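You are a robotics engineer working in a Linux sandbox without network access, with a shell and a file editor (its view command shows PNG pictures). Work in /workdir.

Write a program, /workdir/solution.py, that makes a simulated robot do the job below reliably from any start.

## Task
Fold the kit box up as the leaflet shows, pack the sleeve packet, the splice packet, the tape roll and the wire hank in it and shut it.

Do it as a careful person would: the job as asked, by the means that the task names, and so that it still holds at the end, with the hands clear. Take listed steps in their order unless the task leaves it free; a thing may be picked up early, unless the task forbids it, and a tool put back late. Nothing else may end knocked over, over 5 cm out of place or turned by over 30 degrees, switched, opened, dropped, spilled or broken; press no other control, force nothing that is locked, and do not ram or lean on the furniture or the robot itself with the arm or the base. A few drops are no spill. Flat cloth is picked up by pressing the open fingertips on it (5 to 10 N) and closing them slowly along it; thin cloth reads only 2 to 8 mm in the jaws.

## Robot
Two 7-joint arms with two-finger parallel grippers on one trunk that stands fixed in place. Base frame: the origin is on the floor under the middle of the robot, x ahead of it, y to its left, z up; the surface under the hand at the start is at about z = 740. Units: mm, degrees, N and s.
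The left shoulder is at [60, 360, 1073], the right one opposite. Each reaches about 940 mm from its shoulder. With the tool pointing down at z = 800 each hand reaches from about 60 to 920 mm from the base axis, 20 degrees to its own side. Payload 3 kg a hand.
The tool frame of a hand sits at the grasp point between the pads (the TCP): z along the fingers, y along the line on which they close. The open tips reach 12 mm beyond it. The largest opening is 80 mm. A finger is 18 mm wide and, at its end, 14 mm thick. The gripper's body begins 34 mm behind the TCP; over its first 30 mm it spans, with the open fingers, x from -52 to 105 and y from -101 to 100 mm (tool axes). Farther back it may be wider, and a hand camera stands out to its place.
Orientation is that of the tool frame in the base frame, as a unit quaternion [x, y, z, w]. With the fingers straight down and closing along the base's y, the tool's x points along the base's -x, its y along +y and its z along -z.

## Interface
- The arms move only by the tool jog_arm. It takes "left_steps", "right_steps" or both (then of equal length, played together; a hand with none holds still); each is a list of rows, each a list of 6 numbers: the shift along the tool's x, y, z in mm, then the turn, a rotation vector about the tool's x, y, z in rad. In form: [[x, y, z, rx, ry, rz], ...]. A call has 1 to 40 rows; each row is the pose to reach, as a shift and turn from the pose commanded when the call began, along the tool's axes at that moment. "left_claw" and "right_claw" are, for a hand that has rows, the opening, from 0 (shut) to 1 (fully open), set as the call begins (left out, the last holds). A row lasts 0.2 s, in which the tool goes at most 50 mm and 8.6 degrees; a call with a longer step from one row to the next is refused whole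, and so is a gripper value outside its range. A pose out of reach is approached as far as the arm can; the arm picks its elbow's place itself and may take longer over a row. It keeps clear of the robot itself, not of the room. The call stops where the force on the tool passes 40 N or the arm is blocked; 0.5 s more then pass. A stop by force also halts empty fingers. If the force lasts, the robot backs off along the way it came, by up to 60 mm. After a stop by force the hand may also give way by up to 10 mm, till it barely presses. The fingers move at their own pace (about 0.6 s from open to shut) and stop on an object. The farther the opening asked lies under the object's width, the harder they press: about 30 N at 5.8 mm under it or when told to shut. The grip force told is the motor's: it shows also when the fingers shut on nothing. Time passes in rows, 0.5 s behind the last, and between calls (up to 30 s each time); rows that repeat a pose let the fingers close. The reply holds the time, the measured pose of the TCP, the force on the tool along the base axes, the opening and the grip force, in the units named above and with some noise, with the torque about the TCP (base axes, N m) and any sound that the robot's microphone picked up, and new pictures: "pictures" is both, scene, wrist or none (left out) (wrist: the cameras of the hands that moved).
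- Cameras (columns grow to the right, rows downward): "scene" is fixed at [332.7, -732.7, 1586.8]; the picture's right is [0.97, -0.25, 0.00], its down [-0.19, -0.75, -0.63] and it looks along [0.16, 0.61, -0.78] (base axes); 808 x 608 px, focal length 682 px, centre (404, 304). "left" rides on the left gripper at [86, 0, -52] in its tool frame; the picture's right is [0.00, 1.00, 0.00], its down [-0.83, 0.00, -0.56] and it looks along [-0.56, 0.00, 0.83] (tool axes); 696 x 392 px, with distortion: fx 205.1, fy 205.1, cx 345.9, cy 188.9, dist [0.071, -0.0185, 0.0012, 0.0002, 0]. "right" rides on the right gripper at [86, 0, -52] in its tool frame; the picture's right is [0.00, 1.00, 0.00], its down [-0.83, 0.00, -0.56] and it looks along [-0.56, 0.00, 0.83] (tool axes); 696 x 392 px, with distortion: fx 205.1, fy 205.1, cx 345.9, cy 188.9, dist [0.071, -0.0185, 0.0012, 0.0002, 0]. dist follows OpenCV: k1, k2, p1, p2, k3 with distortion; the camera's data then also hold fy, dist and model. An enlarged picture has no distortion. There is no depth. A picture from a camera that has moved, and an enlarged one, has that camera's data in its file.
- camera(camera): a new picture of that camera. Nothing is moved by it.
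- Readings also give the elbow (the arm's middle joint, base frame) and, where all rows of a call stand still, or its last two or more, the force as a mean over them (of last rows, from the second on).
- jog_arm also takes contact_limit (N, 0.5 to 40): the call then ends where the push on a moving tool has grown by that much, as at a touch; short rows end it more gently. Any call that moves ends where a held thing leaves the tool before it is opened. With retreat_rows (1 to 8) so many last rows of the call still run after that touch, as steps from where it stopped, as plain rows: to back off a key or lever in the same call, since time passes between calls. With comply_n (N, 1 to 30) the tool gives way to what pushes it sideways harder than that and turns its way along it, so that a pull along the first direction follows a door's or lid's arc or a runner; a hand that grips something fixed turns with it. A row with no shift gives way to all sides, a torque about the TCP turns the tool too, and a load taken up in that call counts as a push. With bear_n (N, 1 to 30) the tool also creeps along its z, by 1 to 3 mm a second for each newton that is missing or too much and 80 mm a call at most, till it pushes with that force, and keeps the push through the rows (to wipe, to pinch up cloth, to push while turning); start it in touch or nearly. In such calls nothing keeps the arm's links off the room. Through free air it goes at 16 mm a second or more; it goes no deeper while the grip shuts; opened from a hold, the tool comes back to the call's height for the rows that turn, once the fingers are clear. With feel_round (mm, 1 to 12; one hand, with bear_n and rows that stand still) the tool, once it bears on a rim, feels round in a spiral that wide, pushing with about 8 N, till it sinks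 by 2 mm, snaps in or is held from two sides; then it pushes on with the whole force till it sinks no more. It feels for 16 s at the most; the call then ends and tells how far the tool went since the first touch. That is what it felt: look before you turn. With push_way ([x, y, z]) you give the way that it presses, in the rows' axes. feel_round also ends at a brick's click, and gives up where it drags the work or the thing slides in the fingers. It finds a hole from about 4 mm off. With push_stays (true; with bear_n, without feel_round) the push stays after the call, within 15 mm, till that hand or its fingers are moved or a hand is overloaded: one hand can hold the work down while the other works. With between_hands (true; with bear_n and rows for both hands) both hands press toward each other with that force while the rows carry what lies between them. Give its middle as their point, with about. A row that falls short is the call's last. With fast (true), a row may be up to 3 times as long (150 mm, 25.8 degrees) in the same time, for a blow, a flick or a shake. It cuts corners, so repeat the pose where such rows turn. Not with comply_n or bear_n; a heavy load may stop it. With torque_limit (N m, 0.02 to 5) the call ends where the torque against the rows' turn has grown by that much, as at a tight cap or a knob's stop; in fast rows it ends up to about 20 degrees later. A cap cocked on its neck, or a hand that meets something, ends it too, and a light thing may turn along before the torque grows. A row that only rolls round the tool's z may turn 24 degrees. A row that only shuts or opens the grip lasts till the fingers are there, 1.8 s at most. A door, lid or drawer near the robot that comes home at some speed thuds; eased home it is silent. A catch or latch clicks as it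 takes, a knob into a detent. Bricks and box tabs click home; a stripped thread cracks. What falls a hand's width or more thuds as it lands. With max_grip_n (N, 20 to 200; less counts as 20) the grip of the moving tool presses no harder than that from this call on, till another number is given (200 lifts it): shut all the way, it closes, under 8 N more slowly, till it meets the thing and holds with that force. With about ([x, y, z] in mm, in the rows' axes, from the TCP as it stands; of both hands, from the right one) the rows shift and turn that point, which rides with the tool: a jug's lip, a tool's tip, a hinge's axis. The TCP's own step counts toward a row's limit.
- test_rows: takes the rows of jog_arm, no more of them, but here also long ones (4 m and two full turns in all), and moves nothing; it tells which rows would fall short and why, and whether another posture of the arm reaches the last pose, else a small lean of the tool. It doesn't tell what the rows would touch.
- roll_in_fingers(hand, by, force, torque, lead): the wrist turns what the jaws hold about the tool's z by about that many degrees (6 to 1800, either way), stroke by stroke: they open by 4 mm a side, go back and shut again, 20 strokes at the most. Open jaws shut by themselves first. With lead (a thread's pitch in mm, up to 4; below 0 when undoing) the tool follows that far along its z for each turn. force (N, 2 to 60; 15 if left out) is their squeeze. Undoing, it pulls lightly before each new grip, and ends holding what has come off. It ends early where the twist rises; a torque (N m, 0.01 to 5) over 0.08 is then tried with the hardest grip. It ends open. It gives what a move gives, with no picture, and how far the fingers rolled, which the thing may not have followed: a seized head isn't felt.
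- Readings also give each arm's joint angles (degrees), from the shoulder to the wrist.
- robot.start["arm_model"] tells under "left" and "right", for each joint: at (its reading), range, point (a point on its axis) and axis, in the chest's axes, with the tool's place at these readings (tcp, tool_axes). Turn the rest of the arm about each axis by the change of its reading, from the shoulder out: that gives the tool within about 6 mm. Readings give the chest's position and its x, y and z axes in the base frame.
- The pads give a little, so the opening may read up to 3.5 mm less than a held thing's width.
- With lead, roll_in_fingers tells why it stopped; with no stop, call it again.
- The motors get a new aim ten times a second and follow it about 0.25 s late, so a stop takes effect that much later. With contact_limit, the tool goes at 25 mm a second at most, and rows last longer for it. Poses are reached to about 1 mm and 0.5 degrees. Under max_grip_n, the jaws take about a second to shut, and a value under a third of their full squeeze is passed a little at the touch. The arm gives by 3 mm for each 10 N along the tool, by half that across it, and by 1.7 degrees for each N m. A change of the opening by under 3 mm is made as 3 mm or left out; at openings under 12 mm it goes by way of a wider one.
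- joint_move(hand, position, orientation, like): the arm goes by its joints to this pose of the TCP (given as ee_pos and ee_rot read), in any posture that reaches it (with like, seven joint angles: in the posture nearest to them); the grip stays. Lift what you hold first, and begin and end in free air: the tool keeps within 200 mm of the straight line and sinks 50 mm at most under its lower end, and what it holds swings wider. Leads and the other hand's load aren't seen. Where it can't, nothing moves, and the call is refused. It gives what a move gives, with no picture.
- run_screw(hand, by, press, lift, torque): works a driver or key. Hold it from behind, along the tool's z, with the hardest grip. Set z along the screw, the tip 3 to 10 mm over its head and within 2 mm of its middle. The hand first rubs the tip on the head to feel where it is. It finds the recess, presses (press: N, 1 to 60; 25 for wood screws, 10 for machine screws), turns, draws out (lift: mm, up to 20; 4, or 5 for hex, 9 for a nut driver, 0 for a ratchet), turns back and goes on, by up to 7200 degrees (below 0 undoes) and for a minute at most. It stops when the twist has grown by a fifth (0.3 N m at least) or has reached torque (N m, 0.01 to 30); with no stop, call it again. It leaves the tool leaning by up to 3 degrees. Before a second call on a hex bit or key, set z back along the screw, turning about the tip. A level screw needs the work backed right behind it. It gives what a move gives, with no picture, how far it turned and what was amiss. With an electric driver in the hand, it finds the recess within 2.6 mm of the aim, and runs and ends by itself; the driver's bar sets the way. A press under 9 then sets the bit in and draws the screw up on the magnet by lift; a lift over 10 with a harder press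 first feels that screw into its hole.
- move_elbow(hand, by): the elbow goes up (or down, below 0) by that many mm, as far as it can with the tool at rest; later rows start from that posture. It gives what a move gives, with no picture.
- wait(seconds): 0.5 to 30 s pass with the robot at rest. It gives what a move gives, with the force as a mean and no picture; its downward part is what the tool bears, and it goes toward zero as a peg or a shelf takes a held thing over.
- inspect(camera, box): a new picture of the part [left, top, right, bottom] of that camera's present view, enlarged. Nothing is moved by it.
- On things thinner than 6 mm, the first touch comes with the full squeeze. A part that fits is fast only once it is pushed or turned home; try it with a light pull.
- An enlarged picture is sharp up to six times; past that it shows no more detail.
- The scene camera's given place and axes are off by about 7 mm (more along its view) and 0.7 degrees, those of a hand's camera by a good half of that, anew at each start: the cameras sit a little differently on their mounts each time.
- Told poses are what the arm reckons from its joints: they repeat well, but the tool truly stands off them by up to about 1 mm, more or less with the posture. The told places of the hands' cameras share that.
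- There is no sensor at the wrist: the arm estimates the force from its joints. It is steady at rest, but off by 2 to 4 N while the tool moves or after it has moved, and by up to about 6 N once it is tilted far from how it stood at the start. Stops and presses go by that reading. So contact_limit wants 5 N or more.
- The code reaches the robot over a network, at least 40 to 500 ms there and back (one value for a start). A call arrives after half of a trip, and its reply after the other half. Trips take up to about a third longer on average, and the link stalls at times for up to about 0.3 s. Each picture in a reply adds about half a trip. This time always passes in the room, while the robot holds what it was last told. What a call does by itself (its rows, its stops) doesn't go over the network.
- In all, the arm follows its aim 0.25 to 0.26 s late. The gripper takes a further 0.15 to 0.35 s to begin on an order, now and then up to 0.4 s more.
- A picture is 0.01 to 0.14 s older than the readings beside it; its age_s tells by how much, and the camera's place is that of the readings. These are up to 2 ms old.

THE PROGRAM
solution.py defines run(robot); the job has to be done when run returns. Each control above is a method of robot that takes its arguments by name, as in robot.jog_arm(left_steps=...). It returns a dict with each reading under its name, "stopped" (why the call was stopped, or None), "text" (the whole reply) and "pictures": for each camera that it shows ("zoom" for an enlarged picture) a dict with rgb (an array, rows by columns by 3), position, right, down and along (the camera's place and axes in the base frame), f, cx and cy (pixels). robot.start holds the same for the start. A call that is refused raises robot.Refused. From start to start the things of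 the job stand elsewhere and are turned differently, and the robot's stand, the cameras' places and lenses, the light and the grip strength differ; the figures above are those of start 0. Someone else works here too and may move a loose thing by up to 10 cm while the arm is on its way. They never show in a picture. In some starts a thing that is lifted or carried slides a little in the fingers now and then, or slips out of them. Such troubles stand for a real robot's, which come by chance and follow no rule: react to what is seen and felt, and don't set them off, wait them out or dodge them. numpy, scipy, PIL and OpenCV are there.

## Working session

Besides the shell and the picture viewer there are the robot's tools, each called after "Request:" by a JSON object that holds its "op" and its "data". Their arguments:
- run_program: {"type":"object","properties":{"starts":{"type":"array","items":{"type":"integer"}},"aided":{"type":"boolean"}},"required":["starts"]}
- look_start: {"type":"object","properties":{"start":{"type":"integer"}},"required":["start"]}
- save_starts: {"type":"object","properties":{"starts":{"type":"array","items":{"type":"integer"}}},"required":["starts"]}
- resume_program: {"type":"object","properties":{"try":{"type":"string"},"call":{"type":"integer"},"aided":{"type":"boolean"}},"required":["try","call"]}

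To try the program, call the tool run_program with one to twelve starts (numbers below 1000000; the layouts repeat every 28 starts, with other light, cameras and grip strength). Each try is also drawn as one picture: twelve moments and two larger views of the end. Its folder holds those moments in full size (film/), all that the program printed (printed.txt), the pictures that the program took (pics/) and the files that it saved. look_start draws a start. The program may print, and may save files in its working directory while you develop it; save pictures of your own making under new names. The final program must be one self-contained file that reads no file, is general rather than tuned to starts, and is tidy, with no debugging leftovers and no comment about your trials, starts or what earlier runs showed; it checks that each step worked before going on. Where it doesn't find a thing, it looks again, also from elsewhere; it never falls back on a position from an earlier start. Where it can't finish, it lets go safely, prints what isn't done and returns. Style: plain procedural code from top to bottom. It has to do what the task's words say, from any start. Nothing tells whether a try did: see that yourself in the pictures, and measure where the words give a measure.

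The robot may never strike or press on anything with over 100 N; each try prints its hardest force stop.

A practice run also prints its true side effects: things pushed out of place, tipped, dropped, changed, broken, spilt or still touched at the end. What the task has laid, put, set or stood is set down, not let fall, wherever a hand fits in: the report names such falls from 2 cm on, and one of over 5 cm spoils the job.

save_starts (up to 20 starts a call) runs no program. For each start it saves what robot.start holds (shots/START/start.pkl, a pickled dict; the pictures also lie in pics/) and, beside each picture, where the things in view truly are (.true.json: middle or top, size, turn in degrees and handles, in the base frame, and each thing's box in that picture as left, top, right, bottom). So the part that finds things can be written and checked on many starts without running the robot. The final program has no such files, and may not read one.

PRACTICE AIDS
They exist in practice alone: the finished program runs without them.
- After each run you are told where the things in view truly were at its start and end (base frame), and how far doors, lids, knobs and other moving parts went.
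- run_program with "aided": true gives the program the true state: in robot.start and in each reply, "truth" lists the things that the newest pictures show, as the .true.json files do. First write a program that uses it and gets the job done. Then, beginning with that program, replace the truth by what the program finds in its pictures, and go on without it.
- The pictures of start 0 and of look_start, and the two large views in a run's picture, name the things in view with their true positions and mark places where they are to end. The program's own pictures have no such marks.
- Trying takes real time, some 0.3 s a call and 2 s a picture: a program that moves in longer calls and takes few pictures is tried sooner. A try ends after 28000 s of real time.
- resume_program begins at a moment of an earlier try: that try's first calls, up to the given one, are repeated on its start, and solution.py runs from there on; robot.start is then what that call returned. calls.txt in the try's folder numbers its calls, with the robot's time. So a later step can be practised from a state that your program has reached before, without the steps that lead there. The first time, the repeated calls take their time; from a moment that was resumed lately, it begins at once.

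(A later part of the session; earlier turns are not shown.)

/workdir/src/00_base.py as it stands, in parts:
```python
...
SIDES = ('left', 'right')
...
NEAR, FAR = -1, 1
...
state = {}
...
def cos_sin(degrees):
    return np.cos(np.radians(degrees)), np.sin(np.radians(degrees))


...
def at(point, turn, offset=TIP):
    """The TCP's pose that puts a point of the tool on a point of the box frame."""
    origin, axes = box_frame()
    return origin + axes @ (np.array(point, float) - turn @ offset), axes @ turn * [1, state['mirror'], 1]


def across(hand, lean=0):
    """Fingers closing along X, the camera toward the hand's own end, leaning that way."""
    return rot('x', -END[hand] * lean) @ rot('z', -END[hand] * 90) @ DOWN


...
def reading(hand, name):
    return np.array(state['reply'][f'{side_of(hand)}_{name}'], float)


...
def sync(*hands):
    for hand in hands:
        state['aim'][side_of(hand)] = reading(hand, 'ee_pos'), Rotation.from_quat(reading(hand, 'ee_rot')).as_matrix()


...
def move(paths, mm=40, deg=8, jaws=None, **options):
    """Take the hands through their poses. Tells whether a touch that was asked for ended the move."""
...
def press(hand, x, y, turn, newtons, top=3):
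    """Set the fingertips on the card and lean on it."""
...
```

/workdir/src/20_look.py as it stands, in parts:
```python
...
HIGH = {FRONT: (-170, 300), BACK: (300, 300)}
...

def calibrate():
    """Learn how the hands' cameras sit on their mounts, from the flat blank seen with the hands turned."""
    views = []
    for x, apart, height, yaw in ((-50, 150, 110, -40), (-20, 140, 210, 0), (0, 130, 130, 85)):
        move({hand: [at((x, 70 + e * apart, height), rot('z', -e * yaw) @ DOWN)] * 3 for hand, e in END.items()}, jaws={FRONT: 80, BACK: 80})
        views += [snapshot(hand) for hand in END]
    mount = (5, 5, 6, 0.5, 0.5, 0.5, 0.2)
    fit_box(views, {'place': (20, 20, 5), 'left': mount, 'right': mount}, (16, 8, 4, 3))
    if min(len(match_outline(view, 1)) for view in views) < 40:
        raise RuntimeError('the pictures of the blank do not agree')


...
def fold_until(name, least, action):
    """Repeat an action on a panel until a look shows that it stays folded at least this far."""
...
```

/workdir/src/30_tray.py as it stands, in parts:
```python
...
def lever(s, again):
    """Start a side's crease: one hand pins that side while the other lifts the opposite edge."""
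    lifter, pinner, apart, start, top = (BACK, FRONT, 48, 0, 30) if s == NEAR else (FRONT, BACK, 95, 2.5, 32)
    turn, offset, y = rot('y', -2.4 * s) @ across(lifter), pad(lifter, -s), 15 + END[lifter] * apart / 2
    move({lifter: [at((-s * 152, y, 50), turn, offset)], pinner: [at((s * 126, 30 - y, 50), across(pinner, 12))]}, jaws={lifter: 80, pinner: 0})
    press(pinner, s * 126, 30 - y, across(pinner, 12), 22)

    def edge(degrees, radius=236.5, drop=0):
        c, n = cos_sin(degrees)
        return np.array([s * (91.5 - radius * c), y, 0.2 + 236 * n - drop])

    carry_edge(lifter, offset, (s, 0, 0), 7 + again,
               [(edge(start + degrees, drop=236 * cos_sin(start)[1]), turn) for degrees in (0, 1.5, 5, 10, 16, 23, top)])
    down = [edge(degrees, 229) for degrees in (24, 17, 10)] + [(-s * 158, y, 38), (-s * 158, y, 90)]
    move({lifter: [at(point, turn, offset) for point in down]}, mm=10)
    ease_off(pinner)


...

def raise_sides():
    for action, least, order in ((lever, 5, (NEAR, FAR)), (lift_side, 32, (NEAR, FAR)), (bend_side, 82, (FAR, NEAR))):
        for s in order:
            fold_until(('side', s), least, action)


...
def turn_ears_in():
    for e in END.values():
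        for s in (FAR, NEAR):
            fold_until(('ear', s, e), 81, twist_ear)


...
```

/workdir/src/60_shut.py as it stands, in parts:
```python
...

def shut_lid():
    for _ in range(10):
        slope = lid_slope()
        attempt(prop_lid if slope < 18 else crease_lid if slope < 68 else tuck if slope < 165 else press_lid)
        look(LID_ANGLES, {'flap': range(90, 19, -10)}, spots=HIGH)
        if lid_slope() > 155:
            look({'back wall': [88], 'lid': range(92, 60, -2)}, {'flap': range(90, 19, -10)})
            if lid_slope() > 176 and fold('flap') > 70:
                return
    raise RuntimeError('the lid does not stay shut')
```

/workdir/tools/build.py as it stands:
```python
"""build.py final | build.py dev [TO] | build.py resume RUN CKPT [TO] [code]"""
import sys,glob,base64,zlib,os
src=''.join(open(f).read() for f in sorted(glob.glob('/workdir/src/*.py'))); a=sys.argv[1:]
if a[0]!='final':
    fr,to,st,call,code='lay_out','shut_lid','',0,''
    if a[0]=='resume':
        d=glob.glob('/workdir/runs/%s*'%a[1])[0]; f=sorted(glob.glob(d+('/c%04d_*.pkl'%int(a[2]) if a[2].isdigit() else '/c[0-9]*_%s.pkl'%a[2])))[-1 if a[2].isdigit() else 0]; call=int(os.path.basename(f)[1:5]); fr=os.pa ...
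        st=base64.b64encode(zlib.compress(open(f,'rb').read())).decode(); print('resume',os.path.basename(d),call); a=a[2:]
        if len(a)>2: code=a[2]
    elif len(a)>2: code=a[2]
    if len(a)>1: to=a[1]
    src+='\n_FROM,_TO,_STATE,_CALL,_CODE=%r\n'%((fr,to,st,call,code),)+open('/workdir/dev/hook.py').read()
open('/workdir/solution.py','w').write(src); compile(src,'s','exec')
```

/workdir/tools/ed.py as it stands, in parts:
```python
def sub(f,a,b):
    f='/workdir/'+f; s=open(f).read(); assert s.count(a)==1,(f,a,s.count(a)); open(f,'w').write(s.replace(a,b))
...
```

```bash
cd /workdir && sed -n '/^7[5-9] /p;/^8[0-9] /p;/^9[0-2] /p;/^10[0-9] /p;/^11[0-9] /p' runs/053_start12/trace.txt | cut -c1-170; echo; grep -h carry_edge runs/051*/trace.txt | head -24| cut -c1-170
```

```text
76 114 lever d[0 1 0] |f [-126.0 -8.5 50.0] F[-2 2 1] w40.0 |b [112.9 39.2 51.8] F[0 1 -1] w79.9
77 115 press d[0 1 0] |f [-125.8 -8.5 7.6] F[0 0 1] w4.1 |b [113.3 39.7 51.3] F[0 1 0] w79.9
78 118 press d[0 1 0] |f [-125.3 -8.3 4.8] F[-5 0 13] w0.0 |b [113.1 39.6 51.4] F[0 0 0] w79.9
79 119 press d[0 1 0] |f [-125.3 -8.3 4.7] F[-7 0 23] w0.0 |b [113.0 39.5 51.5] F[0 0 0] w79.9
80 121 carry_edge d[0 1 0] |f [-125.3 -8.2 4.7] F[-7 0 22] w0.0 |b [113.0 39.3 7.4] F[-1 0 -1] w79.9
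81 122 carry_edge d[0 1 0] |f [-125.3 -8.2 4.7] F[-7 0 22] w0.0 |b [110.4 38.7 2.1] F[-1 0 0] w79.9
82 124 carry_edge d[0 1 0] |f [-125.3 -8.2 4.7] F[-7 0 23] w0.0 |b [105.2 39.3 3.1] F[6 1 1] w79.9
83 125 carry_edge Rs=2 d[0 1 0] tilt2 |f [-125.3 -8.2 4.7] F[-7 0 23] w0.0 |b [105.1 39.5 9.2] F[5 3 0] w79.9
84 126 carry_edge Ls=1 Rs=5 B=2 d[0 1 0] tilt5 |f [-125.3 -8.2 4.7] F[-7 0 23] w0.0 |b [103.9 39.3 23.5] F[8 0 0] w79.9
85 128 carry_edge Ls=3 Rs=9 B=3 d[-1 1 0] tilt9 |f [-125.3 -8.2 4.7] F[-6 0 22] w0.0 |b [101.5 39.4 43.0] F[4 1 0] w79.9
86 129 carry_edge Ls=5 Rs=15 B=4 d[-3 1 0] tilt15 |f [-125.3 -8.2 4.7] F[-7 0 23] w0.0 |b [95.8 39.4 67.6] F[6 1 2] w79.9
87 131 carry_edge Rs=22 B=6 d[-7 1 0] tilt22 |f [-125.3 -8.2 4.8] F[-7 0 23] w0.0 |b [86.2 39.2 95.1] F[5 2 3] w79.9
88 133 carry_edge Ls=0 Rs=3 B=0 d[1 1 0] tilt3 |f [-125.1 -8.2 4.7] F[-7 0 23] w0.0 |b [70.1 38.7 120.1] F[-1 0 0] w79.9
89 133 carry_edge d[1 1 0] tilt3 |f [-125.1 -8.2 4.7] F[-7 0 23] w0.0 |b [66.2 38.8 119.8] F[1 -1 2] w79.9
90 134 carry_edge d[1 1 0] tilt3 |f [-125.1 -8.2 4.7] F[-6 0 23] w0.0 |b [62.8 39.2 119.9] F[0 -2 2] w79.9
91 135 carry_edge d[1 1 0] tilt3 |f [-125.0 -8.2 4.7] F[-6 0 22] w0.0 |b [59.4 38.9 120.6] F[1 -1 3] w79.9
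92 136 let_go d[1 1 0] tilt3 |f [-125.0 -8.2 4.7] F[-7 0 23] w0.0 |b [59.4 39.0 120.4] F[1 -1 3] w79.9
100 151 press d[1 1 0] |f [-112.6 -31.6 51.4] F[-2 0 2] w79.7 |b [126.5 62.7 4.5] F[-2 2 10] w0.0
101 152 press d[1 2 0] |f [-112.7 -31.6 51.5] F[-2 0 2] w79.7 |b [126.6 62.6 4.3] F[-3 3 18] w0.0
102 154 press d[1 2 0] |f [-112.8 -31.6 51.5] F[-2 0 2] w79.7 |b [126.7 62.6 4.2] F[-5 4 22] w0.0
103 155 carry_edge d[1 2 0] |f [-112.3 -31.2 8.0] F[-2 2 -1] w79.7 |b [126.7 62.5 4.2] F[-5 4 23] w0.0
104 157 carry_edge d[1 2 0] |f [-110.3 -32.7 2.5] F[-4 1 4] w79.8 |b [126.9 62.5 4.2] F[-4 4 22] w0.0
105 158 carry_edge d[1 2 0] |f [-103.5 -33.6 2.3] F[-9 0 6] w79.9 |b [127.0 62.4 4.2] F[-4 4 22] w0.0
106 160 carry_edge Rs=10 d[2 2 0] |f [-102.3 -33.3 7.1] F[-7 -1 -1] w79.9 |b [127.6 62.4 4.3] F[-3 3 21] w0.0
107 161 carry_edge Ls=3 Rs=14 d[3 3 -1] tilt3 |f [-98.9 -33.7 21.5] F[-7 0 0] w79.9 |b [128.6 62.2 4.5] F[0 2 20] w0.0
108 162 carry_edge Ls=7 Rs=18 B=2 d[4 3 -1] tilt7 |f [-94.9 -34.2 41.7] F[-9 -2 0] w79.9 |b [128.7 62.2 4.5] F[0 2 21] w0.0
109 164 carry_edge Ls=12 Rs=22 B=4 Lw=1 d[6 3 -1] tilt12 |f [-88.2 -34.2 65.3] F[-10 -1 0] w79.9 |b [128.8 62.1 4.5] F[1 1 20] w0.0
110 165 carry_edge Ls=19 B=6 d[9 4 -1] tilt19 |f [-77.3 -34.4 92.4] F[-7 -1 0] w79.9 |b [129.0 62.0 4.6] F[0 2 21] w0.0
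111 167 carry_edge Ls=28 Rs=28 B=8 Lw=2 d[15 4 -1] tilt28 |f [-57.0 -34.1 125.4] F[-10 -2 2] w79.9 |b [129.1 62.0 4.5] F[0 0 20] w0.0
112 172 lever Ls=3 Rs=11 B=0 d[5 4 -1] tilt3 |f [-118.1 -33.1 91.3] F[-1 1 0] w79.7 |b [129.1 62.0 4.5] F[0 0 20] w0.0
113 173 ease_off Ls=6 Lw=1 d[1 4 -1] |f [-117.8 -33.0 91.3] F[-1 1 0] w79.7 |b [125.6 62.5 9.7] F[0 -2 1] w0.0
114 174 ease_off d[2 4 -1] |f [-117.6 -32.9 91.2] F[0 1 1] w79.7 |b [125.7 62.5 88.4] F[0 -1 1] w0.0
115 176 look d[2 4 -1] |f [-0.1 -131.3 149.7] F[-2 1 -1] w79.7 |b [-1.0 189.3 150.9] F[-1 2 0] w79.5
118 178 lift_side d[2 2 0] |f [-111.9 -71.2 74.8] F[-1 -2 1] w79.7 |b [14.7 45.5 68.9] F[0 -1 1] w79.5
119 179 hold_down d[2 2 0] |f [-111.9 -71.0 74.8] F[-2 0 1] w79.7 |b [14.8 45.6 69.1] F[0 -2 1] w79.5

32 48 carry_edge d[-0 1 -0] |f [-125.6 -8.5 4.8] F[-6 -2 22] w0.0 |b [112.0 38.5 7.9] F[-1 1 1] w80.0
33 50 carry_edge d[-0 1 -0] |f [-125.6 -8.5 4.8] F[-6 -2 22] w0.0 |b [110.5 39.3 2.6] F[-1 1 1] w80.0
34 51 carry_edge d[-0 1 -0] |f [-125.6 -8.5 4.8] F[-6 -2 22] w0.0 |b [104.2 39.8 3.0] F[5 0 1] w80.0
35 52 carry_edge d[-0 1 -0] |f [-125.6 -8.5 4.8] F[-6 -2 23] w0.0 |b [104.0 39.9 2.8] F[7 0 0] w80.0
36 54 carry_edge Ls=1 d[-0 1 -0] |f [-125.6 -8.5 4.8] F[-6 -2 23] w0.0 |b [103.8 40.1 8.4] F[8 1 -2] w80.0
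37 55 carry_edge Ls=4 Rs=1 B=2 d[-0 1 -0] tilt5 |f [-125.6 -8.5 4.8] F[-6 -2 22] w0.0 |b [103.2 40.1 22.1] F[4 2 -2] w80.0
38 57 carry_edge Ls=9 Rs=3 B=3 d[-1 1 -0] tilt9 |f [-125.6 -8.5 4.8] F[-6 -2 23] w0.0 |b [100.3 39.8 43.5] F[6 1 -2] w80.0
39 59 carry_edge Ls=15 Rs=4 B=4 d[-3 1 -0] tilt15 |f [-125.6 -8.5 4.9] F[-7 -2 23] w0.0 |b [94.5 40.0 68.2] F[6 0 -2] w80.0
40 60 carry_edge Ls=22 B=6 d[-6 1 -0] tilt22 |f [-125.6 -8.5 4.9] F[-6 -2 22] w0.0 |b [85.2 39.9 95.0] F[5 0 0] w80.0
41 62 carry_edge Ls=28 Rs=6 B=9 d[-11 1 -0] tilt29 |f [-125.6 -8.5 4.9] F[-6 -2 22] w0.0 |b [72.3 40.1 120.9] F[6 0 1] w80.0
53 83 carry_edge d[1 -0 -1] |f [-112.5 -32.2 7.6] F[0 -2 0] w79.6 |b [127.5 61.5 4.9] F[-7 3 20] w0.0
54 85 carry_edge d[1 -0 -1] |f [-109.6 -33.3 2.3] F[-1 -1 1] w79.6 |b [127.5 61.5 4.9] F[-7 3 20] w0.0
55 86 carry_edge d[1 -0 -1] |f [-102.6 -32.9 2.4] F[-3 -1 4] w79.6 |b [127.5 61.5 4.9] F[-7 3 20] w0.0
56 88 carry_edge d[3 -1 0] |f [-100.6 -33.2 2.4] F[-7 -1 2] w80.0 |b [128.6 61.4 5.0] F[-4 1 19] w0.0
57 89 carry_edge Ls=12 d[3 -1 0] |f [-99.2 -34.3 7.6] F[-5 -2 -1] w80.0 |b [129.1 61.4 5.0] F[-4 1 19] w0.0
58 90 carry_edge Ls=15 Rs=3 B=1 d[4 -1 0] tilt3 |f [-96.4 -34.3 21.6] F[-5 -3 -2] w80.0 |b [129.8 61.5 5.1] F[-1 0 18] w0.0
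59 92 carry_edge Ls=22 Rs=6 B=2 d[5 -1 0] tilt6 |f [-91.7 -34.4 41.5] F[-9 -4 -1] w80.0 |b [130.1 61.6 5.1] F[-1 0 18] w0.0
60 94 carry_edge Ls=23 Rs=12 B=4 Rw=1 d[7 -1 0] tilt12 |f [-85.2 -33.8 66.0] F[-8 -3 -1] w80.0 |b [130.1 61.6 5.1] F[0 -1 17] w0.0
61 96 carry_edge Ls=24 Rs=19 B=6 d[10 -2 0] tilt19 |f [-75.0 -34.2 92.0] F[-4 -3 -1] w80.0 |b [130.2 61.6 5.2] F[0 0 18] w0.0
62 98 carry_edge Ls=29 Rs=27 B=8 Rw=2 d[16 -2 0] tilt28 |f [-53.6 -33.9 125.4] F[-7 -3 0] w80.0 |b [130.6 61.5 5.1] F[0 -1 18] w0.0
75 120 carry_edge d[1 0 -0] |f [-112.1 -42.3 12.5] F[1 -2 0] w79.6 |b [14.4 44.3 5.4] F[-7 2 22] w80.0
76 121 carry_edge d[1 -1 -0] |f [-109.4 -41.6 6.6] F[0 -1 2] w79.6 |b [14.6 44.3 5.4] F[-7 2 22] w80.0
77 123 carry_edge d[1 -1 -0] |f [-101.5 -41.1 7.0] F[-2 -2 1] w79.6 |b [14.7 44.5 5.2] F[-6 2 21] w80.0
78 124 carry_edge d[2 -1 -0] |f [-99.8 -41.6 6.7] F[-6 -2 2] w80.0 |b [15.5 44.4 5.2] F[-5 2 21] w80.0
```

```bash
cd /workdir && PYTHONPATH=tools python - <<'E'
from ed import *
sub('src/20_look.py','''def calibrate():''','''def spread_elbows():
    """Swing both elbows a little outward, which leaves more room between the forearms."""
    move({hand: [at((0, y, height), across(hand))] for hand, (y, height) in HIGH.items()})
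    for side in SIDES:
        joints = reading(side, 'joint angles')
        joints[[0, 2]] = joints[0] + joints[2] - 35, 35
        with contextlib.suppress(state['robot'].Refused):
            state['reply'] = state['robot'].joint_move(hand=side, position=reading(side, 'ee_pos').tolist(),
                                                       orientation=reading(side, 'ee_rot').tolist(), like=joints.tolist())
    sync(*SIDES)


def calibrate():''')
sub('src/30_tray.py','''def raise_sides():
''','''def raise_sides():
    spread_elbows()
''')
sub('src/30_tray.py','''pinner: [at((s * 126, 30 - y, 50), across(pinner, 12))]}, jaws={lifter: 80, pinner: 0})
    press(pinner, s * 126, 30 - y, across(pinner, 12), 22)''','''pinner: [at((s * 126, 30 - y, 50), across(pinner, 18))]}, jaws={lifter: 80, pinner: 0})
    press(pinner, s * 126, 30 - y, across(pinner, 18), 22)''')
sub('src/30_tray.py','''    def edge(degrees, radius=236.5, drop=0):''','''    def edge(degrees, radius, drop=0):''')
sub('src/30_tray.py','''               [(edge(start + degrees, drop=236 * cos_sin(start)[1]), turn) for degrees in (0, 1.5, 5, 10, 16, 23, top)])''','''               [(edge(start + degrees, 236.5 - degrees ** 2 / 220, 236 * cos_sin(start)[1]), turn) for degrees in (0, 1.5, 5, 10, 16, 23, top)])''')
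sub('src/40_lid.py','''    for s in (FAR, NEAR):
        fold_until(('wing', s), 86, bend_wing)''','''    spread_elbows()
    for s in (FAR, NEAR):
        fold_until(('wing', s), 86, bend_wing)''')
sub('src/60_shut.py','''def shut_lid():
''','''def shut_lid():
    spread_elbows()
''')
E
python tools/build.py dev
```

```text
(no output)
```

Request:
{"op": "run_program", "data": {"starts": [3,12], "aided": true}}

```text
start 3: the program ran to its end; ended at 649 s after 344 calls; force stops 3, the hardest at 67 N; side effects: none; picture: runs/055_start3/film.png
truly, at the start (base frame, mm): kit box middle [616.0, -90.0, 741.0], turned 37.0 degrees; sleeve packet middle [592.0, -416.0, 750.0], turned -115.0 degrees; kit box inside top [615.0, -89.0, 743.0], turned 37.0 degrees; splice packet middle [831.0, -449.0, 750.0], turned 72.0 degrees; tape roll middle [788.0, 247.0, 749.0], turned 158.0 degrees; wire hank middle [468.0, 340.0, 750.0], turned -121.0 degrees; kit box left front ear middle [594.0, -259.0, 741.0], turned to -0.0 degrees (shut 90.0, open 0.0); kit box right lid wing middle [556.0, 171.0, 741.0], turned to 0.0 degrees (shut 90.0, open 0.0); kit box left side middle [521.0, -161.0, 741.0], turned to -0.0 degrees (shut 90.0, open 0.0); kit box right back ear middle [637.0, 79.0, 741.0], turned to 0.0 degrees (shut 90.0, open 0.0); kit box front wall middle [689.0, -189.0, 741.0], turned to -0.0 degrees (shut 90.0, open 0.0); kit box wall top middle [707.0, -213.0, 741.0], turned to 0.0 degrees (shut 90.0, open 0.0); kit box lid middle [472.0, 104.0, 741.0], turned to 0.0 degrees (shut 90.0, open 0.0); kit box inner wall middle [725.0, -237.0, 741.0], turned to 0.0 degrees (shut 90.0, open 0.0); kit box back wall middle [542.0, 9.0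, 741.0], turned to 0.0 degrees (shut 90.0, open 0.0); kit box lid flap middle [404.0, 195.0, 741.0], turned to 0.0 degrees (shut 90.0, open 0.0)
truly, at the end (base frame, mm): kit box middle [564.0, -79.0, 741.0], turned 0.0 degrees; sleeve packet middle [594.0, -461.0, 750.0], turned 180.0 degrees; kit box inside top [564.0, -78.0, 743.0], turned 0.0 degrees; splice packet middle [831.0, -449.0, 750.0], turned 72.0 degrees; tape roll middle [788.0, 247.0, 749.0], turned 158.0 degrees; kit box lid flap middle [565.0, 245.0, 862.0], turned to -1.5 degrees (shut 90.0, open 0.0); kit box lid middle [565.0, 145.0, 810.0], turned to -1.6 degrees (shut 90.0, open 0.0); kit box left lid wing middle [466.0, 140.0, 827.0], turned to 56.1 degrees (shut 90.0, open 0.0); kit box right lid wing middle [663.0, 139.0, 827.0], turned to 56.5 degrees (shut 90.0, open 0.0); kit box inner wall middle [564.0, -183.0, 796.0], turned to 67.3 degrees (shut 90.0, open 0.0); kit box wall top middle [564.0, -209.0, 786.0], turned to 47.2 degrees (shut 90.0, open 0.0); kit box front wall middle [564.0, -193.0, 762.0], turned to 50.8 degrees (shut 90.0, open 0.0); kit box left front ear middle [499.0, -173.0, 771.0], turned to 88.7 degrees (shut 90.0, open 0.0); kit box right front ear middle [629.0, -173.0, 771.0], turned to 88.8 degrees (shut 90.0, open 0.0); kit box back wall middle [564.0, 40.0, 755.0], turned to 29.3 degrees (shut 90.0, open 0.0); kit box right back ear middle [630.0, 16.0, 771.0], turned to 86.1 degrees (shut 90.0, open 0.0)
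truly, parts that move: kit box left front ear turns from 90 (shut) to 0 (open) degrees: -0 at the start, -9.7 to 150.6 on the way, 88.7 at the end; kit box right lid wing turns from 90 (shut) to 0 (open) degrees: 0 at the start, 0 to 101.8 on the way, 56.5 at the end; kit box left side turns from 90 (shut) to 0 (open) degrees: -0 at the start, -0 to 140.7 on the way, 83.9 at the end; kit box right back ear turns from 90 (shut) to 0 (open) degrees: 0 at the start, -5.3 to 147.7 on the way, 86.1 at the end; kit box front wall turns from 90 (shut) to 0 (open) degrees: -0 at the start, -1.1 to 92.3 on the way, 50.8 at the end; kit box wall top turns from 90 (shut) to 0 (open) degrees: 0 at the start, -0.1 to 97.1 on the way, 47.2 at the end; kit box lid turns from 90 (shut) to 0 (open) degrees: 0 at the start, -2.9 to 10.6 on the way, -1.6 at the end; kit box inner wall turns from 90 (shut) to 0 (open) degrees: 0 at the start, -0.2 to 114.7 on the way, 67.3 at the end
Stopped, as the wings and the flap do not stay folded. Not done: folding the back wall, the wings and the flap, packing the things, shutting the lid.

start 12: the program ran to its end; ended at 722 s after 404 calls; force stops 0; side effects: none; picture: runs/055_start12/film.png
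truly, at the start (base frame, mm): kit box middle [505.0, 121.0, 741.0], turned 161.0 degrees; sleeve packet middle [488.0, -335.0, 750.0], turned 68.0 degrees; kit box inside top [504.0, 119.0, 743.0], turned 161.0 degrees; splice packet middle [338.0, -391.0, 750.0], turned -161.0 degrees; tape roll middle [679.0, 385.0, 749.0], turned 2.0 degrees; wire hank middle [364.0, 383.0, 750.0], turned 33.0 degrees; kit box inner wall middle [565.0, 293.0, 741.0], turned to -0.0 degrees (shut 90.0, open 0.0); kit box wall top middle [555.0, 266.0, 741.0], turned to -0.0 degrees (shut 90.0, open 0.0); kit box front wall middle [545.0, 237.0, 741.0], turned to -0.0 degrees (shut 90.0, open 0.0); kit box left lid wing middle [527.0, -146.0, 741.0], turned to 0.0 degrees (shut 90.0, open 0.0); kit box right front ear middle [434.0, 275.0, 741.0], turned to -0.0 degrees (shut 90.0, open 0.0); kit box lid flap middle [389.0, -215.0, 741.0], turned to 0.0 degrees (shut 90.0, open 0.0); kit box lid middle [426.0, -107.0, 741.0], turned to 0.0 degrees (shut 90.0, open 0.0); kit box left front ear middle [657.0, 198.0, 741.0], turned to -0.0 degrees (shut 90.0, open 0.0); kit box left back ear middle [577.0, -34.0, 741.0], turned to 0.0 degrees (shut 90.0, open 0.0); kit box back wall middle [465.0, 4.0, 741.0], turned to -0.0 degrees (shut 90.0, open 0.0)
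truly, at the end (base frame, mm): kit box middle [427.0, 146.0, 742.0], turned 163.0 degrees; sleeve packet middle [409.0, -480.0, 750.0], turned 7.0 degrees; kit box inside top [427.0, 144.0, 743.0], turned 163.0 degrees; splice packet middle [338.0, -391.0, 750.0], turned -161.0 degrees; tape roll middle [679.0, 385.0, 749.0], turned 2.0 degrees; wire hank middle [372.0, 460.0, 750.0], turned 0.0 degrees; kit box inner wall middle [457.0, 246.0, 799.0], turned to 69.8 degrees (shut 90.0, open 0.0); kit box wall top middle [464.0, 270.0, 787.0], turned to 38.0 degrees (shut 90.0, open 0.0); kit box front wall middle [460.0, 254.0, 762.0], turned to 51.7 degrees (shut 90.0, open 0.0); kit box right front ear middle [392.0, 255.0, 770.0], turned to 88.2 degrees (shut 90.0, open 0.0); kit box left front ear middle [518.0, 217.0, 772.0], turned to 87.5 degrees (shut 90.0, open 0.0); kit box lid middle [358.0, -85.0, 742.0], turned to -0.0 degrees (shut 90.0, open 0.0); kit box left lid wing middle [460.0, -120.0, 742.0], turned to 1.1 degrees (shut 90.0, open 0.0); kit box left back ear middle [463.0, 35.0, 772.0], turned to 85.2 degrees (shut 90.0, open 0.0); kit box back wall middle [392.0, 28.0, 742.0], turned to 0.0 degrees (shut 90.0, open 0.0); kit box right side middle [337.0, 173.0, 768.0], turned to 85.0 degrees (shut 90.0, open 0.0)
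truly, parts that move: kit box inner wall turns from 90 (shut) to 0 (open) degrees: -0 at the start, -0.4 to 119.4 on the way, 69.8 at the end; kit box wall top turns from 90 (shut) to 0 (open) degrees: -0 at the start, -0 to 71.8 on the way, 38 at the end; kit box front wall turns from 90 (shut) to 0 (open) degrees: -0 at the start, -2.9 to 91.9 on the way, 51.7 at the end; kit box left lid wing turns from 90 (shut) to 0 (open) degrees: 0 at the start, 0 to 2.4 on the way, 1.1 at the end; kit box right front ear turns from 90 (shut) to 0 (open) degrees: -0 at the start, -13.5 to 150.8 on the way, 88.2 at the end; kit box lid flap turns from 90 (shut) to 0 (open) degrees: 0 at the start, 0 to 0 on the way, 0 at the end; kit box lid turns from 90 (shut) to 0 (open) degrees: 0 at the start, 0 to 7.9 on the way, -0 at the end; kit box left front ear turns from 90 (shut) to 0 (open) degrees: -0 at the start, -5.4 to 149.3 on the way, 87.5 at the end
Stopped, as the front wall does not stay locked. Not done: locking the front wall, folding the back wall, the wings and the flap, packing the things, shutting the lid.
```

```bash
cd /workdir; python tools/sm.py 055
```

```text
055_start12 [504 119 -19] edge 255.0 ends [-620 830] leaf [675 115 -7]; pick sle; put_ sle; pick wir; put_ wir; carr ; cal [447.2, 79.9, -0.0]; #66; l:Ls=1 Rs=7; l:Ls=6 Rs=15; ls:Rs=46; ls:Ls=44; bs:Ls=82; bs:Rs=84; #181; te:Lf=88; te:Rf=89; te:Lb=87; te:Rb=90; #245; lf:F=14 T=7; <266 STOP row 4 (left hand): the held thing left the tool; th>; <268 STOP row 3 (left hand): the held thing left the tool; th>; rf:Ls=87 Rs=87 Lf=90 F=89 T=69 I=100; <275 STOP row 4 (left hand): the held thing left the tool; th>; st:T=58 I=95 B=5 L=8 d[1 16 -0] tilt13; <295 STOP row 5 (left hand): the held thing left the tool;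 th>; <297 STOP row 2 (left hand): the held thing left the tool; th>; <299 STOP row 3 (left hand): the held thing left the tool; th>; rf:Lf=90 F=89 T=59 I=108; <305 STOP row 4 (left hand): the held thing left the tool; th>; st:F=88 T=54 I=97 B=5 L=7 d[2 16 1] tilt12; <327 STOP row 4 (left hand): the held thing left the tool; th>; rf:Rs=86 Lf=90 F=89 T=58 I=108; st:Lb=86 F=85 T=46 I=84 B=3 L=4 d[1 12 0] tilt7; <355 STOP row 4 (left hand): the held thing left the tool; th>; rf:Ls=84 Lf=90 F=89 T=57 I=109; st:F=86 T=47 I=85 B=3 L=4 d[1 13 -0] tilt8; <382 STOP row 5 (left hand): the held thing left the tool; th>; <385 STOP row 3 (left hand): the held thing left the tool; th>; rf:Lf=90 F=90 T=57 I=111; <391 STOP row 4 (left hand): the held thing left the tool; th>; st:F=88 T=52 I=96 B=5 L=7 d[5 15 -0] tilt11; 
  !!401 lock_front ('the front wall does not stay locked')  |f [-2.3 -116.0 150.1] F[0 1 1] w79.9 |b [15.5 201.9 157.4] F[-1 0 1] w79.5
  
055_start3 [618 -93 37] edge 405.0 ends [-675 570] leaf [865 -160 5]; pick wir; put_ wir; pick sle; put_ sle; carr ; cal [558.8, -81.2, -0.0]; #56; l:Ls=7 Rs=1; l:Ls=15 Rs=6; ls:Ls=46; ls:Rs=44; bs:Rs=82 Rf=-1; bs:Ls=83; #174; te:Rf=87; te:Lf=89; te:Rb=87; te:Lb=89; #238; lf:F=13 T=7; rf:Ls=90 Lf=90 Rf=90 F=89 T=96 I=65; st:T=78 I=101; gt:w9.4 Rs=89 I=102; #277; rb:T=76 I=105; tw:F=90 T=72 I=108 Rw=57; tw:T=67 I=113 Lw=56; (320 look back w:16 lid:14 wing+1:51 wing-1:58 flap:7 n212 1.3% d[6 19 1]); <321 STOP row 15 (right hand): passed its limit at 67 N (the>; 
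  !!321 grip_tray ('a move was stopped: stopped in row 15 (right hand): the force on the tool passed its limit at 67 N (the readings are from afte Ls=90 Rs=90 Lf=90 Rf=89 T=46 I=75 d[7 17 1] |f [2.0 -92.1 56.2] F[-1 0 
  ; (327 look back w:12 lid:19 wing+1:48 wing-1:48 flap:7 n130 1.1% B=30 d[5 16 1]); <328 STOP row 15 (right hand): passed its limit at 55 N (the>; 
  !!328 grip_tray ('a move was stopped: stopped in row 15 (right hand): the force on the tool passed its limit at 55 N (the readings are from afte Ls=90 Rs=90 Lf=92 Rf=92 F=52 I=75 d[6 16 1] |f [2.3 -92.7 56.7] F[-1 -1
  ; (334 look back w:13 lid:18 wing+1:48 wing-1:48 flap:7 n140 1.1% d[5 16 1]); <335 STOP row 15 (right hand): passed its limit at 47 N (the>; 
  !!335 grip_tray ('a move was stopped: stopped in row 15 (right hand): the force on the tool passed its limit at 47 N (the readings are from afte Ls=90 Rs=90 Lf=92 Rf=92 I=74 d[6 15 1] |f [1.7 -92.5 56.9] F[-1 0 5] w3
  ; (341 look back w:7 lid:27 wing+1:58 wing-1:48 flap:7 n147 1.4% d[-3 16 -0]); 
  !!341 shape_lid ('the wings and the flap do not stay folded') d[-3 16 -0] |f [-13.3 -173.6 299.8] F[1 2 0] w80.0 |b [-2.6 295.0 299.9] F[1 0 1] w80.0
  
```

```bash
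cd /workdir && cat tools/tr.sh; tools/tr.sh 055_start12 256 282 f; echo; tools/tr.sh 055_start3 250 284 f; echo; grep -n "roll_front\|snap_tabs\|grip_tray\|pinch" runs/052*/trace.txt | head -3; grep SOUND runs/052*/log.txt
```

```text
#!/bin/bash
awk -v a=$2 -v b=$3 '$1>=a&&$1<=b' /workdir/runs/$1*/trace.txt | sed 's/  */ /g' | case "$4" in f) sed 's/|b.*//';; b) sed 's/|f[^|]*//';; *) cat;; esac
256 467 carry_edge F=9 T=9 I=8 B=-0 d[1 1 -0] |f [1.2 -238.4 18.7] F[-3 -4 2] w49.7 
257 470 lift_front F=40 T=25 I=14 d[1 1 -0] |f [1.5 -187.7 77.4] F[-1 -2 4] w50.0 
258 474 lift_front F=14 T=7 I=-0 d[1 1 -0] |f [0.8 -250.3 10.0] F[-3 -1 -1] w50.4 
259 479 roll_front F=80 T=16 I=6 d[1 1 -0] |f [0.4 -135.5 83.6] F[-2 -1 2] w50.3 
260 482 roll_front Lf=103 Rf=111 F=92 T=57 I=17 d[1 1 -0] |f [0.6 -86.2 63.7] F[-1 -5 5] w49.8 
261 483 roll_front Lf=104 I=26 d[1 1 -0] |f [0.9 -74.7 59.0] F[-2 -4 8] w50.0 
262 484 roll_front Lf=101 Rf=96 F=90 T=64 I=28 d[1 1 -0] |f [1.3 -75.9 54.5] F[-2 3 8] w46.5 
263 486 roll_front Ls=86 T=62 I=41 d[1 1 -0] |f [1.2 -76.4 49.4] F[-2 3 8] w43.7 
264 487 roll_front Lf=95 Rf=95 F=91 T=64 I=53 d[1 1 -0] |f [1.6 -78.0 41.0] F[-2 -1 5] w43.5 
265 488 roll_front Rs=87 Lf=93 Rf=93 T=69 I=67 d[1 1 -0] |f [0.9 -80.3 29.2] F[-2 -1 5] w36.0 
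266 490 roll_front Lf=91 Rf=91 T=72 I=92 d[2 -0 -0] |f [1.7 -87.9 23.2] F[-4 -1 2] w19.0 
267 492 roll_front Lf=90 Rf=90 F=89 T=70 I=96 d[1 -4 -0] |f [0.4 -84.2 19.7] F[-3 -1 2] w19.2 
268 493 roll_front Rb=89 T=69 I=100 d[1 -0 1] |f [0.1 -89.1 15.8] F[-3 -1 2] w17.8 
269 494 roll_front d[1 -0 1] |f [0.1 -89.0 15.8] F[-2 1 2] w17.6 
270 495 snap_tabs T=65 I=95 d[1 7 1] |f [-0.0 -94.3 17.6] F[-2 1 0] w28.0 
271 497 snap_tabs F=90 T=68 I=112 d[1 -3 1] |f [-0.2 -90.4 18.0] F[0 -2 4] w10.4 
272 500 snap_tabs F=89 T=61 I=100 d[1 23 -0] |f [-0.7 -110.4 17.6] F[-1 1 2] w24.2 
273 502 snap_tabs T=65 I=98 d[1 24 -0] |f [0.6 -110.3 12.1] F[-3 -1 14] w24.5 
274 503 snap_tabs B=1 d[1 12 -0] |f [-0.5 -97.8 16.8] F[0 2 1] w24.2 
275 504 snap_tabs d[1 23 -0] |f [0.1 -108.9 17.3] F[0 1 0] w24.1 
276 506 snap_tabs T=64 d[1 27 -0] |f [-0.0 -112.8 17.3] F[-1 1 1] w24.1 
277 507 snap_tabs T=66 B=-0 d[1 26 -0] |f [0.6 -113.1 12.0] F[-4 0 12] w24.2 
278 509 snap_tabs T=64 B=1 d[1 15 -0] |f [-0.3 -101.0 17.3] F[-3 -1 -1] w24.2 
279 511 snap_tabs T=58 I=95 B=5 L=8 d[1 16 -0] tilt13 |f [-0.6 -94.7 74.9] F[-2 1 -2] w24.2 
280 512 ease_off L=5 d[1 16 -0] tilt12 |f [-0.5 -94.7 74.8] F[-2 0 -2] w24.4 
281 513 ease_off Ls=88 d[1 15 -0] tilt11 |f [0.2 -94.8 75.4] F[-1 -1 -1] w24.4 
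282 516 look Lf=88 Rf=89 F=51 T=38 I=60 B=0 L=-0 d[-7 12 -5] |f [0.5 -130.0 149.5] F[1 -1 0] w79.7 

250 447 carry_edge F=9 T=8 I=8 d[2 1 1] |f [1.4 -236.6 18.3] F[0 -5 0] w49.4 
251 450 lift_front F=38 T=24 I=14 d[2 1 1] |f [1.2 -188.2 76.4] F[0 -3 2] w49.6 
252 453 lift_front F=13 T=7 I=-0 d[2 1 1] |f [1.0 -250.5 11.1] F[0 1 0] w49.9 
253 458 roll_front F=79 T=16 I=6 B=1 d[2 1 1] |f [0.8 -136.0 84.0] F[0 0 -1] w49.9 
254 461 roll_front Lf=112 Rf=106 F=92 T=60 I=11 B=-0 d[2 1 1] |f [1.0 -87.1 64.2] F[0 -4 2] w49.6 
255 463 roll_front Rf=107 I=20 d[2 1 1] |f [1.3 -76.7 60.4] F[1 -6 5] w49.5 
256 464 roll_front Lf=103 Rf=104 F=90 T=61 I=27 d[2 1 1] |f [1.3 -76.5 56.7] F[1 3 5] w46.8 
257 465 roll_front Ls=86 T=63 I=35 d[2 1 1] |f [1.4 -76.0 52.3] F[-1 4 9] w44.2 
258 466 roll_front Ls=87 Lf=92 Rf=92 F=89 T=71 I=46 d[2 1 1] |f [1.4 -78.1 42.8] F[0 1 2] w41.4 
259 468 roll_front Ls=89 T=88 I=47 d[2 1 1] |f [1.2 -80.7 30.7] F[1 1 4] w36.1 
260 469 roll_front Ls=90 Lf=90 Rf=90 T=97 I=55 d[2 1 1] |f [1.1 -83.6 22.2] F[1 1 4] w27.0 
261 470 roll_front Rf=90 T=96 I=65 d[2 1 1] |f [1.3 -86.6 19.1] F[0 4 7] w21.9 
262 471 snap_tabs d[2 1 1] |f [1.0 -90.3 19.1] F[0 5 2] w32.2 
263 473 snap_tabs F=90 T=69 I=111 d[2 -0 -0] |f [1.4 -94.8 20.2] F[-1 -10 6] w10.7 
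264 475 snap_tabs T=70 I=108 d[2 -5 -0] |f [-0.3 -105.0 17.0] F[-1 12 -1] w24.9 
265 477 snap_tabs d[2 -5 -0] |f [1.3 -104.9 12.4] F[-1 11 9] w24.4 
266 478 snap_tabs d[2 -4 -0] |f [0.7 -98.4 17.1] F[0 1 0] w23.6 
267 480 snap_tabs I=110 d[2 -5 -0] |f [0.3 -106.7 17.8] F[-1 14 -2] w25.1 
268 482 snap_tabs T=78 I=102 B=-1 d[2 -5 -0] |f [1.6 -106.7 12.4] F[-2 14 8] w25.1 
269 484 snap_tabs I=101 d[2 -4 -0] |f [0.8 -101.5 17.2] F[0 0 0] w23.6 
270 486 snap_tabs d[2 -4 -0] |f [0.3 -94.8 75.6] F[1 0 0] w23.6 
271 487 ease_off d[2 -2 1] |f [0.5 -94.8 75.1] F[1 0 0] w23.6 
272 488 ease_off Ls=89 d[2 -2 1] |f [0.5 -94.9 75.2] F[0 1 0] w23.6 
273 491 look d[2 -2 1] |f [1.0 -129.8 149.5] F[1 2 0] w79.5 
276 495 grip_tray Rs=89 d[1 -1 1] |f [-0.1 -93.3 34.1] F[0 0 0] w39.4 
277 496 pinch I=102 B=-0 d[1 -1 1] |f [-0.4 -93.7 34.1] F[0 0 0] w9.4 
278 497 move_tray d[1 -1 -0] |f [-0.5 -93.7 34.9] F[-1 1 0] w9.4 
279 498 move_tray d[2 -1 0] |f [-0.2 -94.0 35.1] F[0 0 -1] w9.4 
280 500 move_tray d[2 -1 0] |f [0.3 -93.9 34.0] F[0 -2 9] w9.4 
281 504 raise_back d[2 0 0] |f [0.4 -93.7 34.0] F[1 -1 7] w9.4 
282 507 raise_back T=76 I=104 d[1 -14 0] tilt29 |f [-0.4 -111.3 31.9] F[1 0 -2] w9.4 
283 508 raise_back L=-2 d[1 -14 0] tilt29 |f [-0.5 -111.1 32.0] F[0 0 -1] w9.4 
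284 510 raise_back d[1 -14 0] tilt29 |f [-0.5 -111.1 31.8] F[1 1 -1] w9.4 

8:151 267 pinch d[0 -0 0] |f [92.0 -138.3 34.3] F[1 -2 0] w2.8 |b [0.5 174.9 5.1] F[-6 2 18] w80.0
22:167 308 pinch d[-0 0 0] |f [-92.5 -138.1 34.3] F[0 -2 -2] w2.8 |b [0.5 174.8 5.3] F[-4 3 18] w80.0
37:184 348 pinch Rs=90 d[-0 1 -1] |f [-0.1 -174.7 4.9] F[-5 4 19] w80.0 |b [91.6 138.7 34.2] F[0 0 1] w2.8
254  492   SOUND heard: click, click
```

```bash
cd /workdir; tools/tr.sh 055_start12 263 273 b; grep -n "left the tool" runs/055_start12/calls.txt | head -2 | cut -c1-600; grep "STOP" runs/055_start12/log.txt | head -2; echo; tools/tr.sh 052 228 256; 
```

```text
263 486 roll_front Ls=86 T=62 I=41 d[1 1 -0] |b [0.5 175.7 4.6] F[-4 1 22] w79.5
264 487 roll_front Lf=95 Rf=95 F=91 T=64 I=53 d[1 1 -0] |b [0.5 175.7 4.6] F[-4 1 22] w79.5
265 488 roll_front Rs=87 Lf=93 Rf=93 T=69 I=67 d[1 1 -0] |b [0.6 175.7 4.6] F[-4 1 23] w79.5
266 490 roll_front Lf=91 Rf=91 T=72 I=92 d[2 -0 -0] |b [0.7 176.4 5.0] F[-1 0 2] w79.5
267 492 roll_front Lf=90 Rf=90 F=89 T=70 I=96 d[1 -4 -0] |b [0.5 176.5 5.0] F[-1 0 1] w79.5
268 493 roll_front Rb=89 T=69 I=100 d[1 -0 1] |b [0.5 176.5 5.0] F[-1 1 2] w79.5
269 494 roll_front d[1 -0 1] |b [0.5 176.5 5.0] F[-1 0 1] w79.5
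270 495 snap_tabs T=65 I=95 d[1 7 1] |b [0.5 176.8 5.0] F[0 1 0] w79.5
271 497 snap_tabs F=90 T=68 I=112 d[1 -3 1] |b [0.5 176.5 5.1] F[0 1 1] w79.5
272 500 snap_tabs F=89 T=61 I=100 d[1 23 -0] |b [0.6 176.5 5.0] F[-1 0 0] w79.5
273 502 snap_tabs T=65 I=98 d[1 24 -0] |b [0.4 176.5 5.0] F[-1 0 0] w79.5
 28   42   STOP row 7 (right hand): changed by as much as was asked
 41   66   STOP row 7 (left hand): changed by as much as was asked;

228 450 roll_front Rs=88 Lf=103 Rf=103 F=88 T=75 I=24 d[0 1 0] |f [1.7 -76.7 52.1] F[-2 3 7] w43.8 |b [1.4 175.3 5.2] F[-3 2 19] w80.0
229 451 roll_front Rs=90 Lf=93 Rf=92 T=92 I=22 d[0 1 0] |f [1.2 -78.3 42.2] F[0 0 4] w40.8 |b [1.4 175.3 5.2] F[-3 2 19] w80.0
230 453 roll_front Lf=91 Rf=91 F=90 T=98 I=35 d[0 1 0] |f [1.2 -80.5 30.9] F[0 0 6] w36.0 |b [1.4 175.3 5.2] F[-3 2 19] w80.0
231 454 roll_front I=54 d[0 1 0] |f [1.5 -84.2 22.2] F[-1 0 4] w26.4 |b [1.4 175.3 5.2] F[-3 2 19] w80.0
232 456 roll_front Lf=90 Rf=90 F=89 T=96 I=63 d[0 1 0] |f [1.7 -87.0 21.3] F[0 1 10] w21.6 |b [1.4 175.3 5.2] F[-3 2 19] w80.0
233 457 snap_tabs Ls=90 d[0 1 0] |f [0.7 -90.7 19.5] F[-3 3 3] w31.8 |b [1.5 175.1 5.2] F[-3 1 19] w80.0
234 459 snap_tabs F=90 T=69 I=111 d[1 2 0] |f [1.4 -93.8 20.3] F[0 -9 5] w10.4 |b [1.9 175.4 5.2] F[-3 2 18] w80.0
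235 462 snap_tabs F=90 T=70 I=104 d[1 -5 -1] |f [-0.4 -103.8 17.6] F[-2 15 0] w25.6 |b [2.1 170.1 5.1] F[0 -7 16] w79.8
236 463 snap_tabs I=105 d[1 -5 -1] |f [1.0 -103.9 14.5] F[-2 12 8] w25.2 |b [2.2 170.1 5.1] F[0 -7 16] w79.8
237 465 snap_tabs I=109 L=1 d[1 -5 -1] |f [0.2 -107.8 16.7] F[1 16 -4] w25.6 |b [2.1 169.6 5.1] F[0 -8 16] w79.8
238 467 snap_tabs T=78 I=102 B=-1 d[1 -5 -1] |f [0.1 -107.8 13.3] F[-2 13 7] w25.4 |b [2.1 169.7 5.1] F[0 -8 16] w79.8
239 469 snap_tabs d[1 -8 -1] |f [0.2 -110.7 16.6] F[0 17 -2] w25.8 |b [2.1 169.3 5.3] F[0 -9 16] w80.0
240 470 snap_tabs T=80 I=101 d[0 -8 -1] |f [-0.2 -111.0 13.2] F[-2 14 5] w25.6 |b [2.1 169.6 5.2] F[0 -8 16] w80.0
241 473 snap_tabs I=99 d[1 -6 -1] |f [0.7 -100.2 75.6] F[0 -1 -2] w23.6 |b [2.1 171.6 5.2] F[0 -4 18] w80.0
242 474 ease_off d[0 -4 -1] |f [0.7 -99.9 75.8] F[0 -2 -2] w23.6 |b [-0.2 175.7 12.3] F[-1 1 -1] w80.0
243 475 ease_off d[0 -4 -1] |f [0.9 -99.9 75.7] F[0 -1 -1] w23.6 |b [0.1 175.7 92.6] F[-1 0 1] w80.0
244 479 look d[0 -4 -1] |f [1.5 -130.5 150.0] F[1 -1 0] w80.0 |b [-0.1 190.0 149.6] F[0 0 0] w80.0
247 481 look d[0 -4 -1] |f [-1.1 -129.3 180.3] F[1 -1 2] w80.0 |b [-0.3 190.1 180.3] F[-1 1 0] w80.0
250 484 look d[0 -4 -1] |f [0.2 -130.3 209.9] F[0 0 0] w80.0 |b [0.3 190.6 209.5] F[-1 1 0] w80.0
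253 490 crease_wings_and_flap Ls=89 d[0 1 -0] |f [0.3 -93.4 34.1] F[1 -1 0] w40.0 |b [-0.6 195.4 209.4] F[1 1 0] w80.0
254 492 pinch T=81 B=-0 d[-1 0 -0] |f [0.2 -93.8 33.9] F[1 -1 3] w9.4 |b [-0.5 195.4 209.3] F[1 1 0] w80.0
255 493 move_tray d[-1 0 1] |f [0.2 -93.7 34.0] F[1 -1 0] w9.4 |b [-0.5 195.4 209.3] F[1 1 0] w80.0
256 494 move_tray d[-1 1 0] |f [0.3 -94.1 34.9] F[2 -2 -1] w9.6 |b [2.1 188.0 209.3] F[1 1 0] w80.0
```

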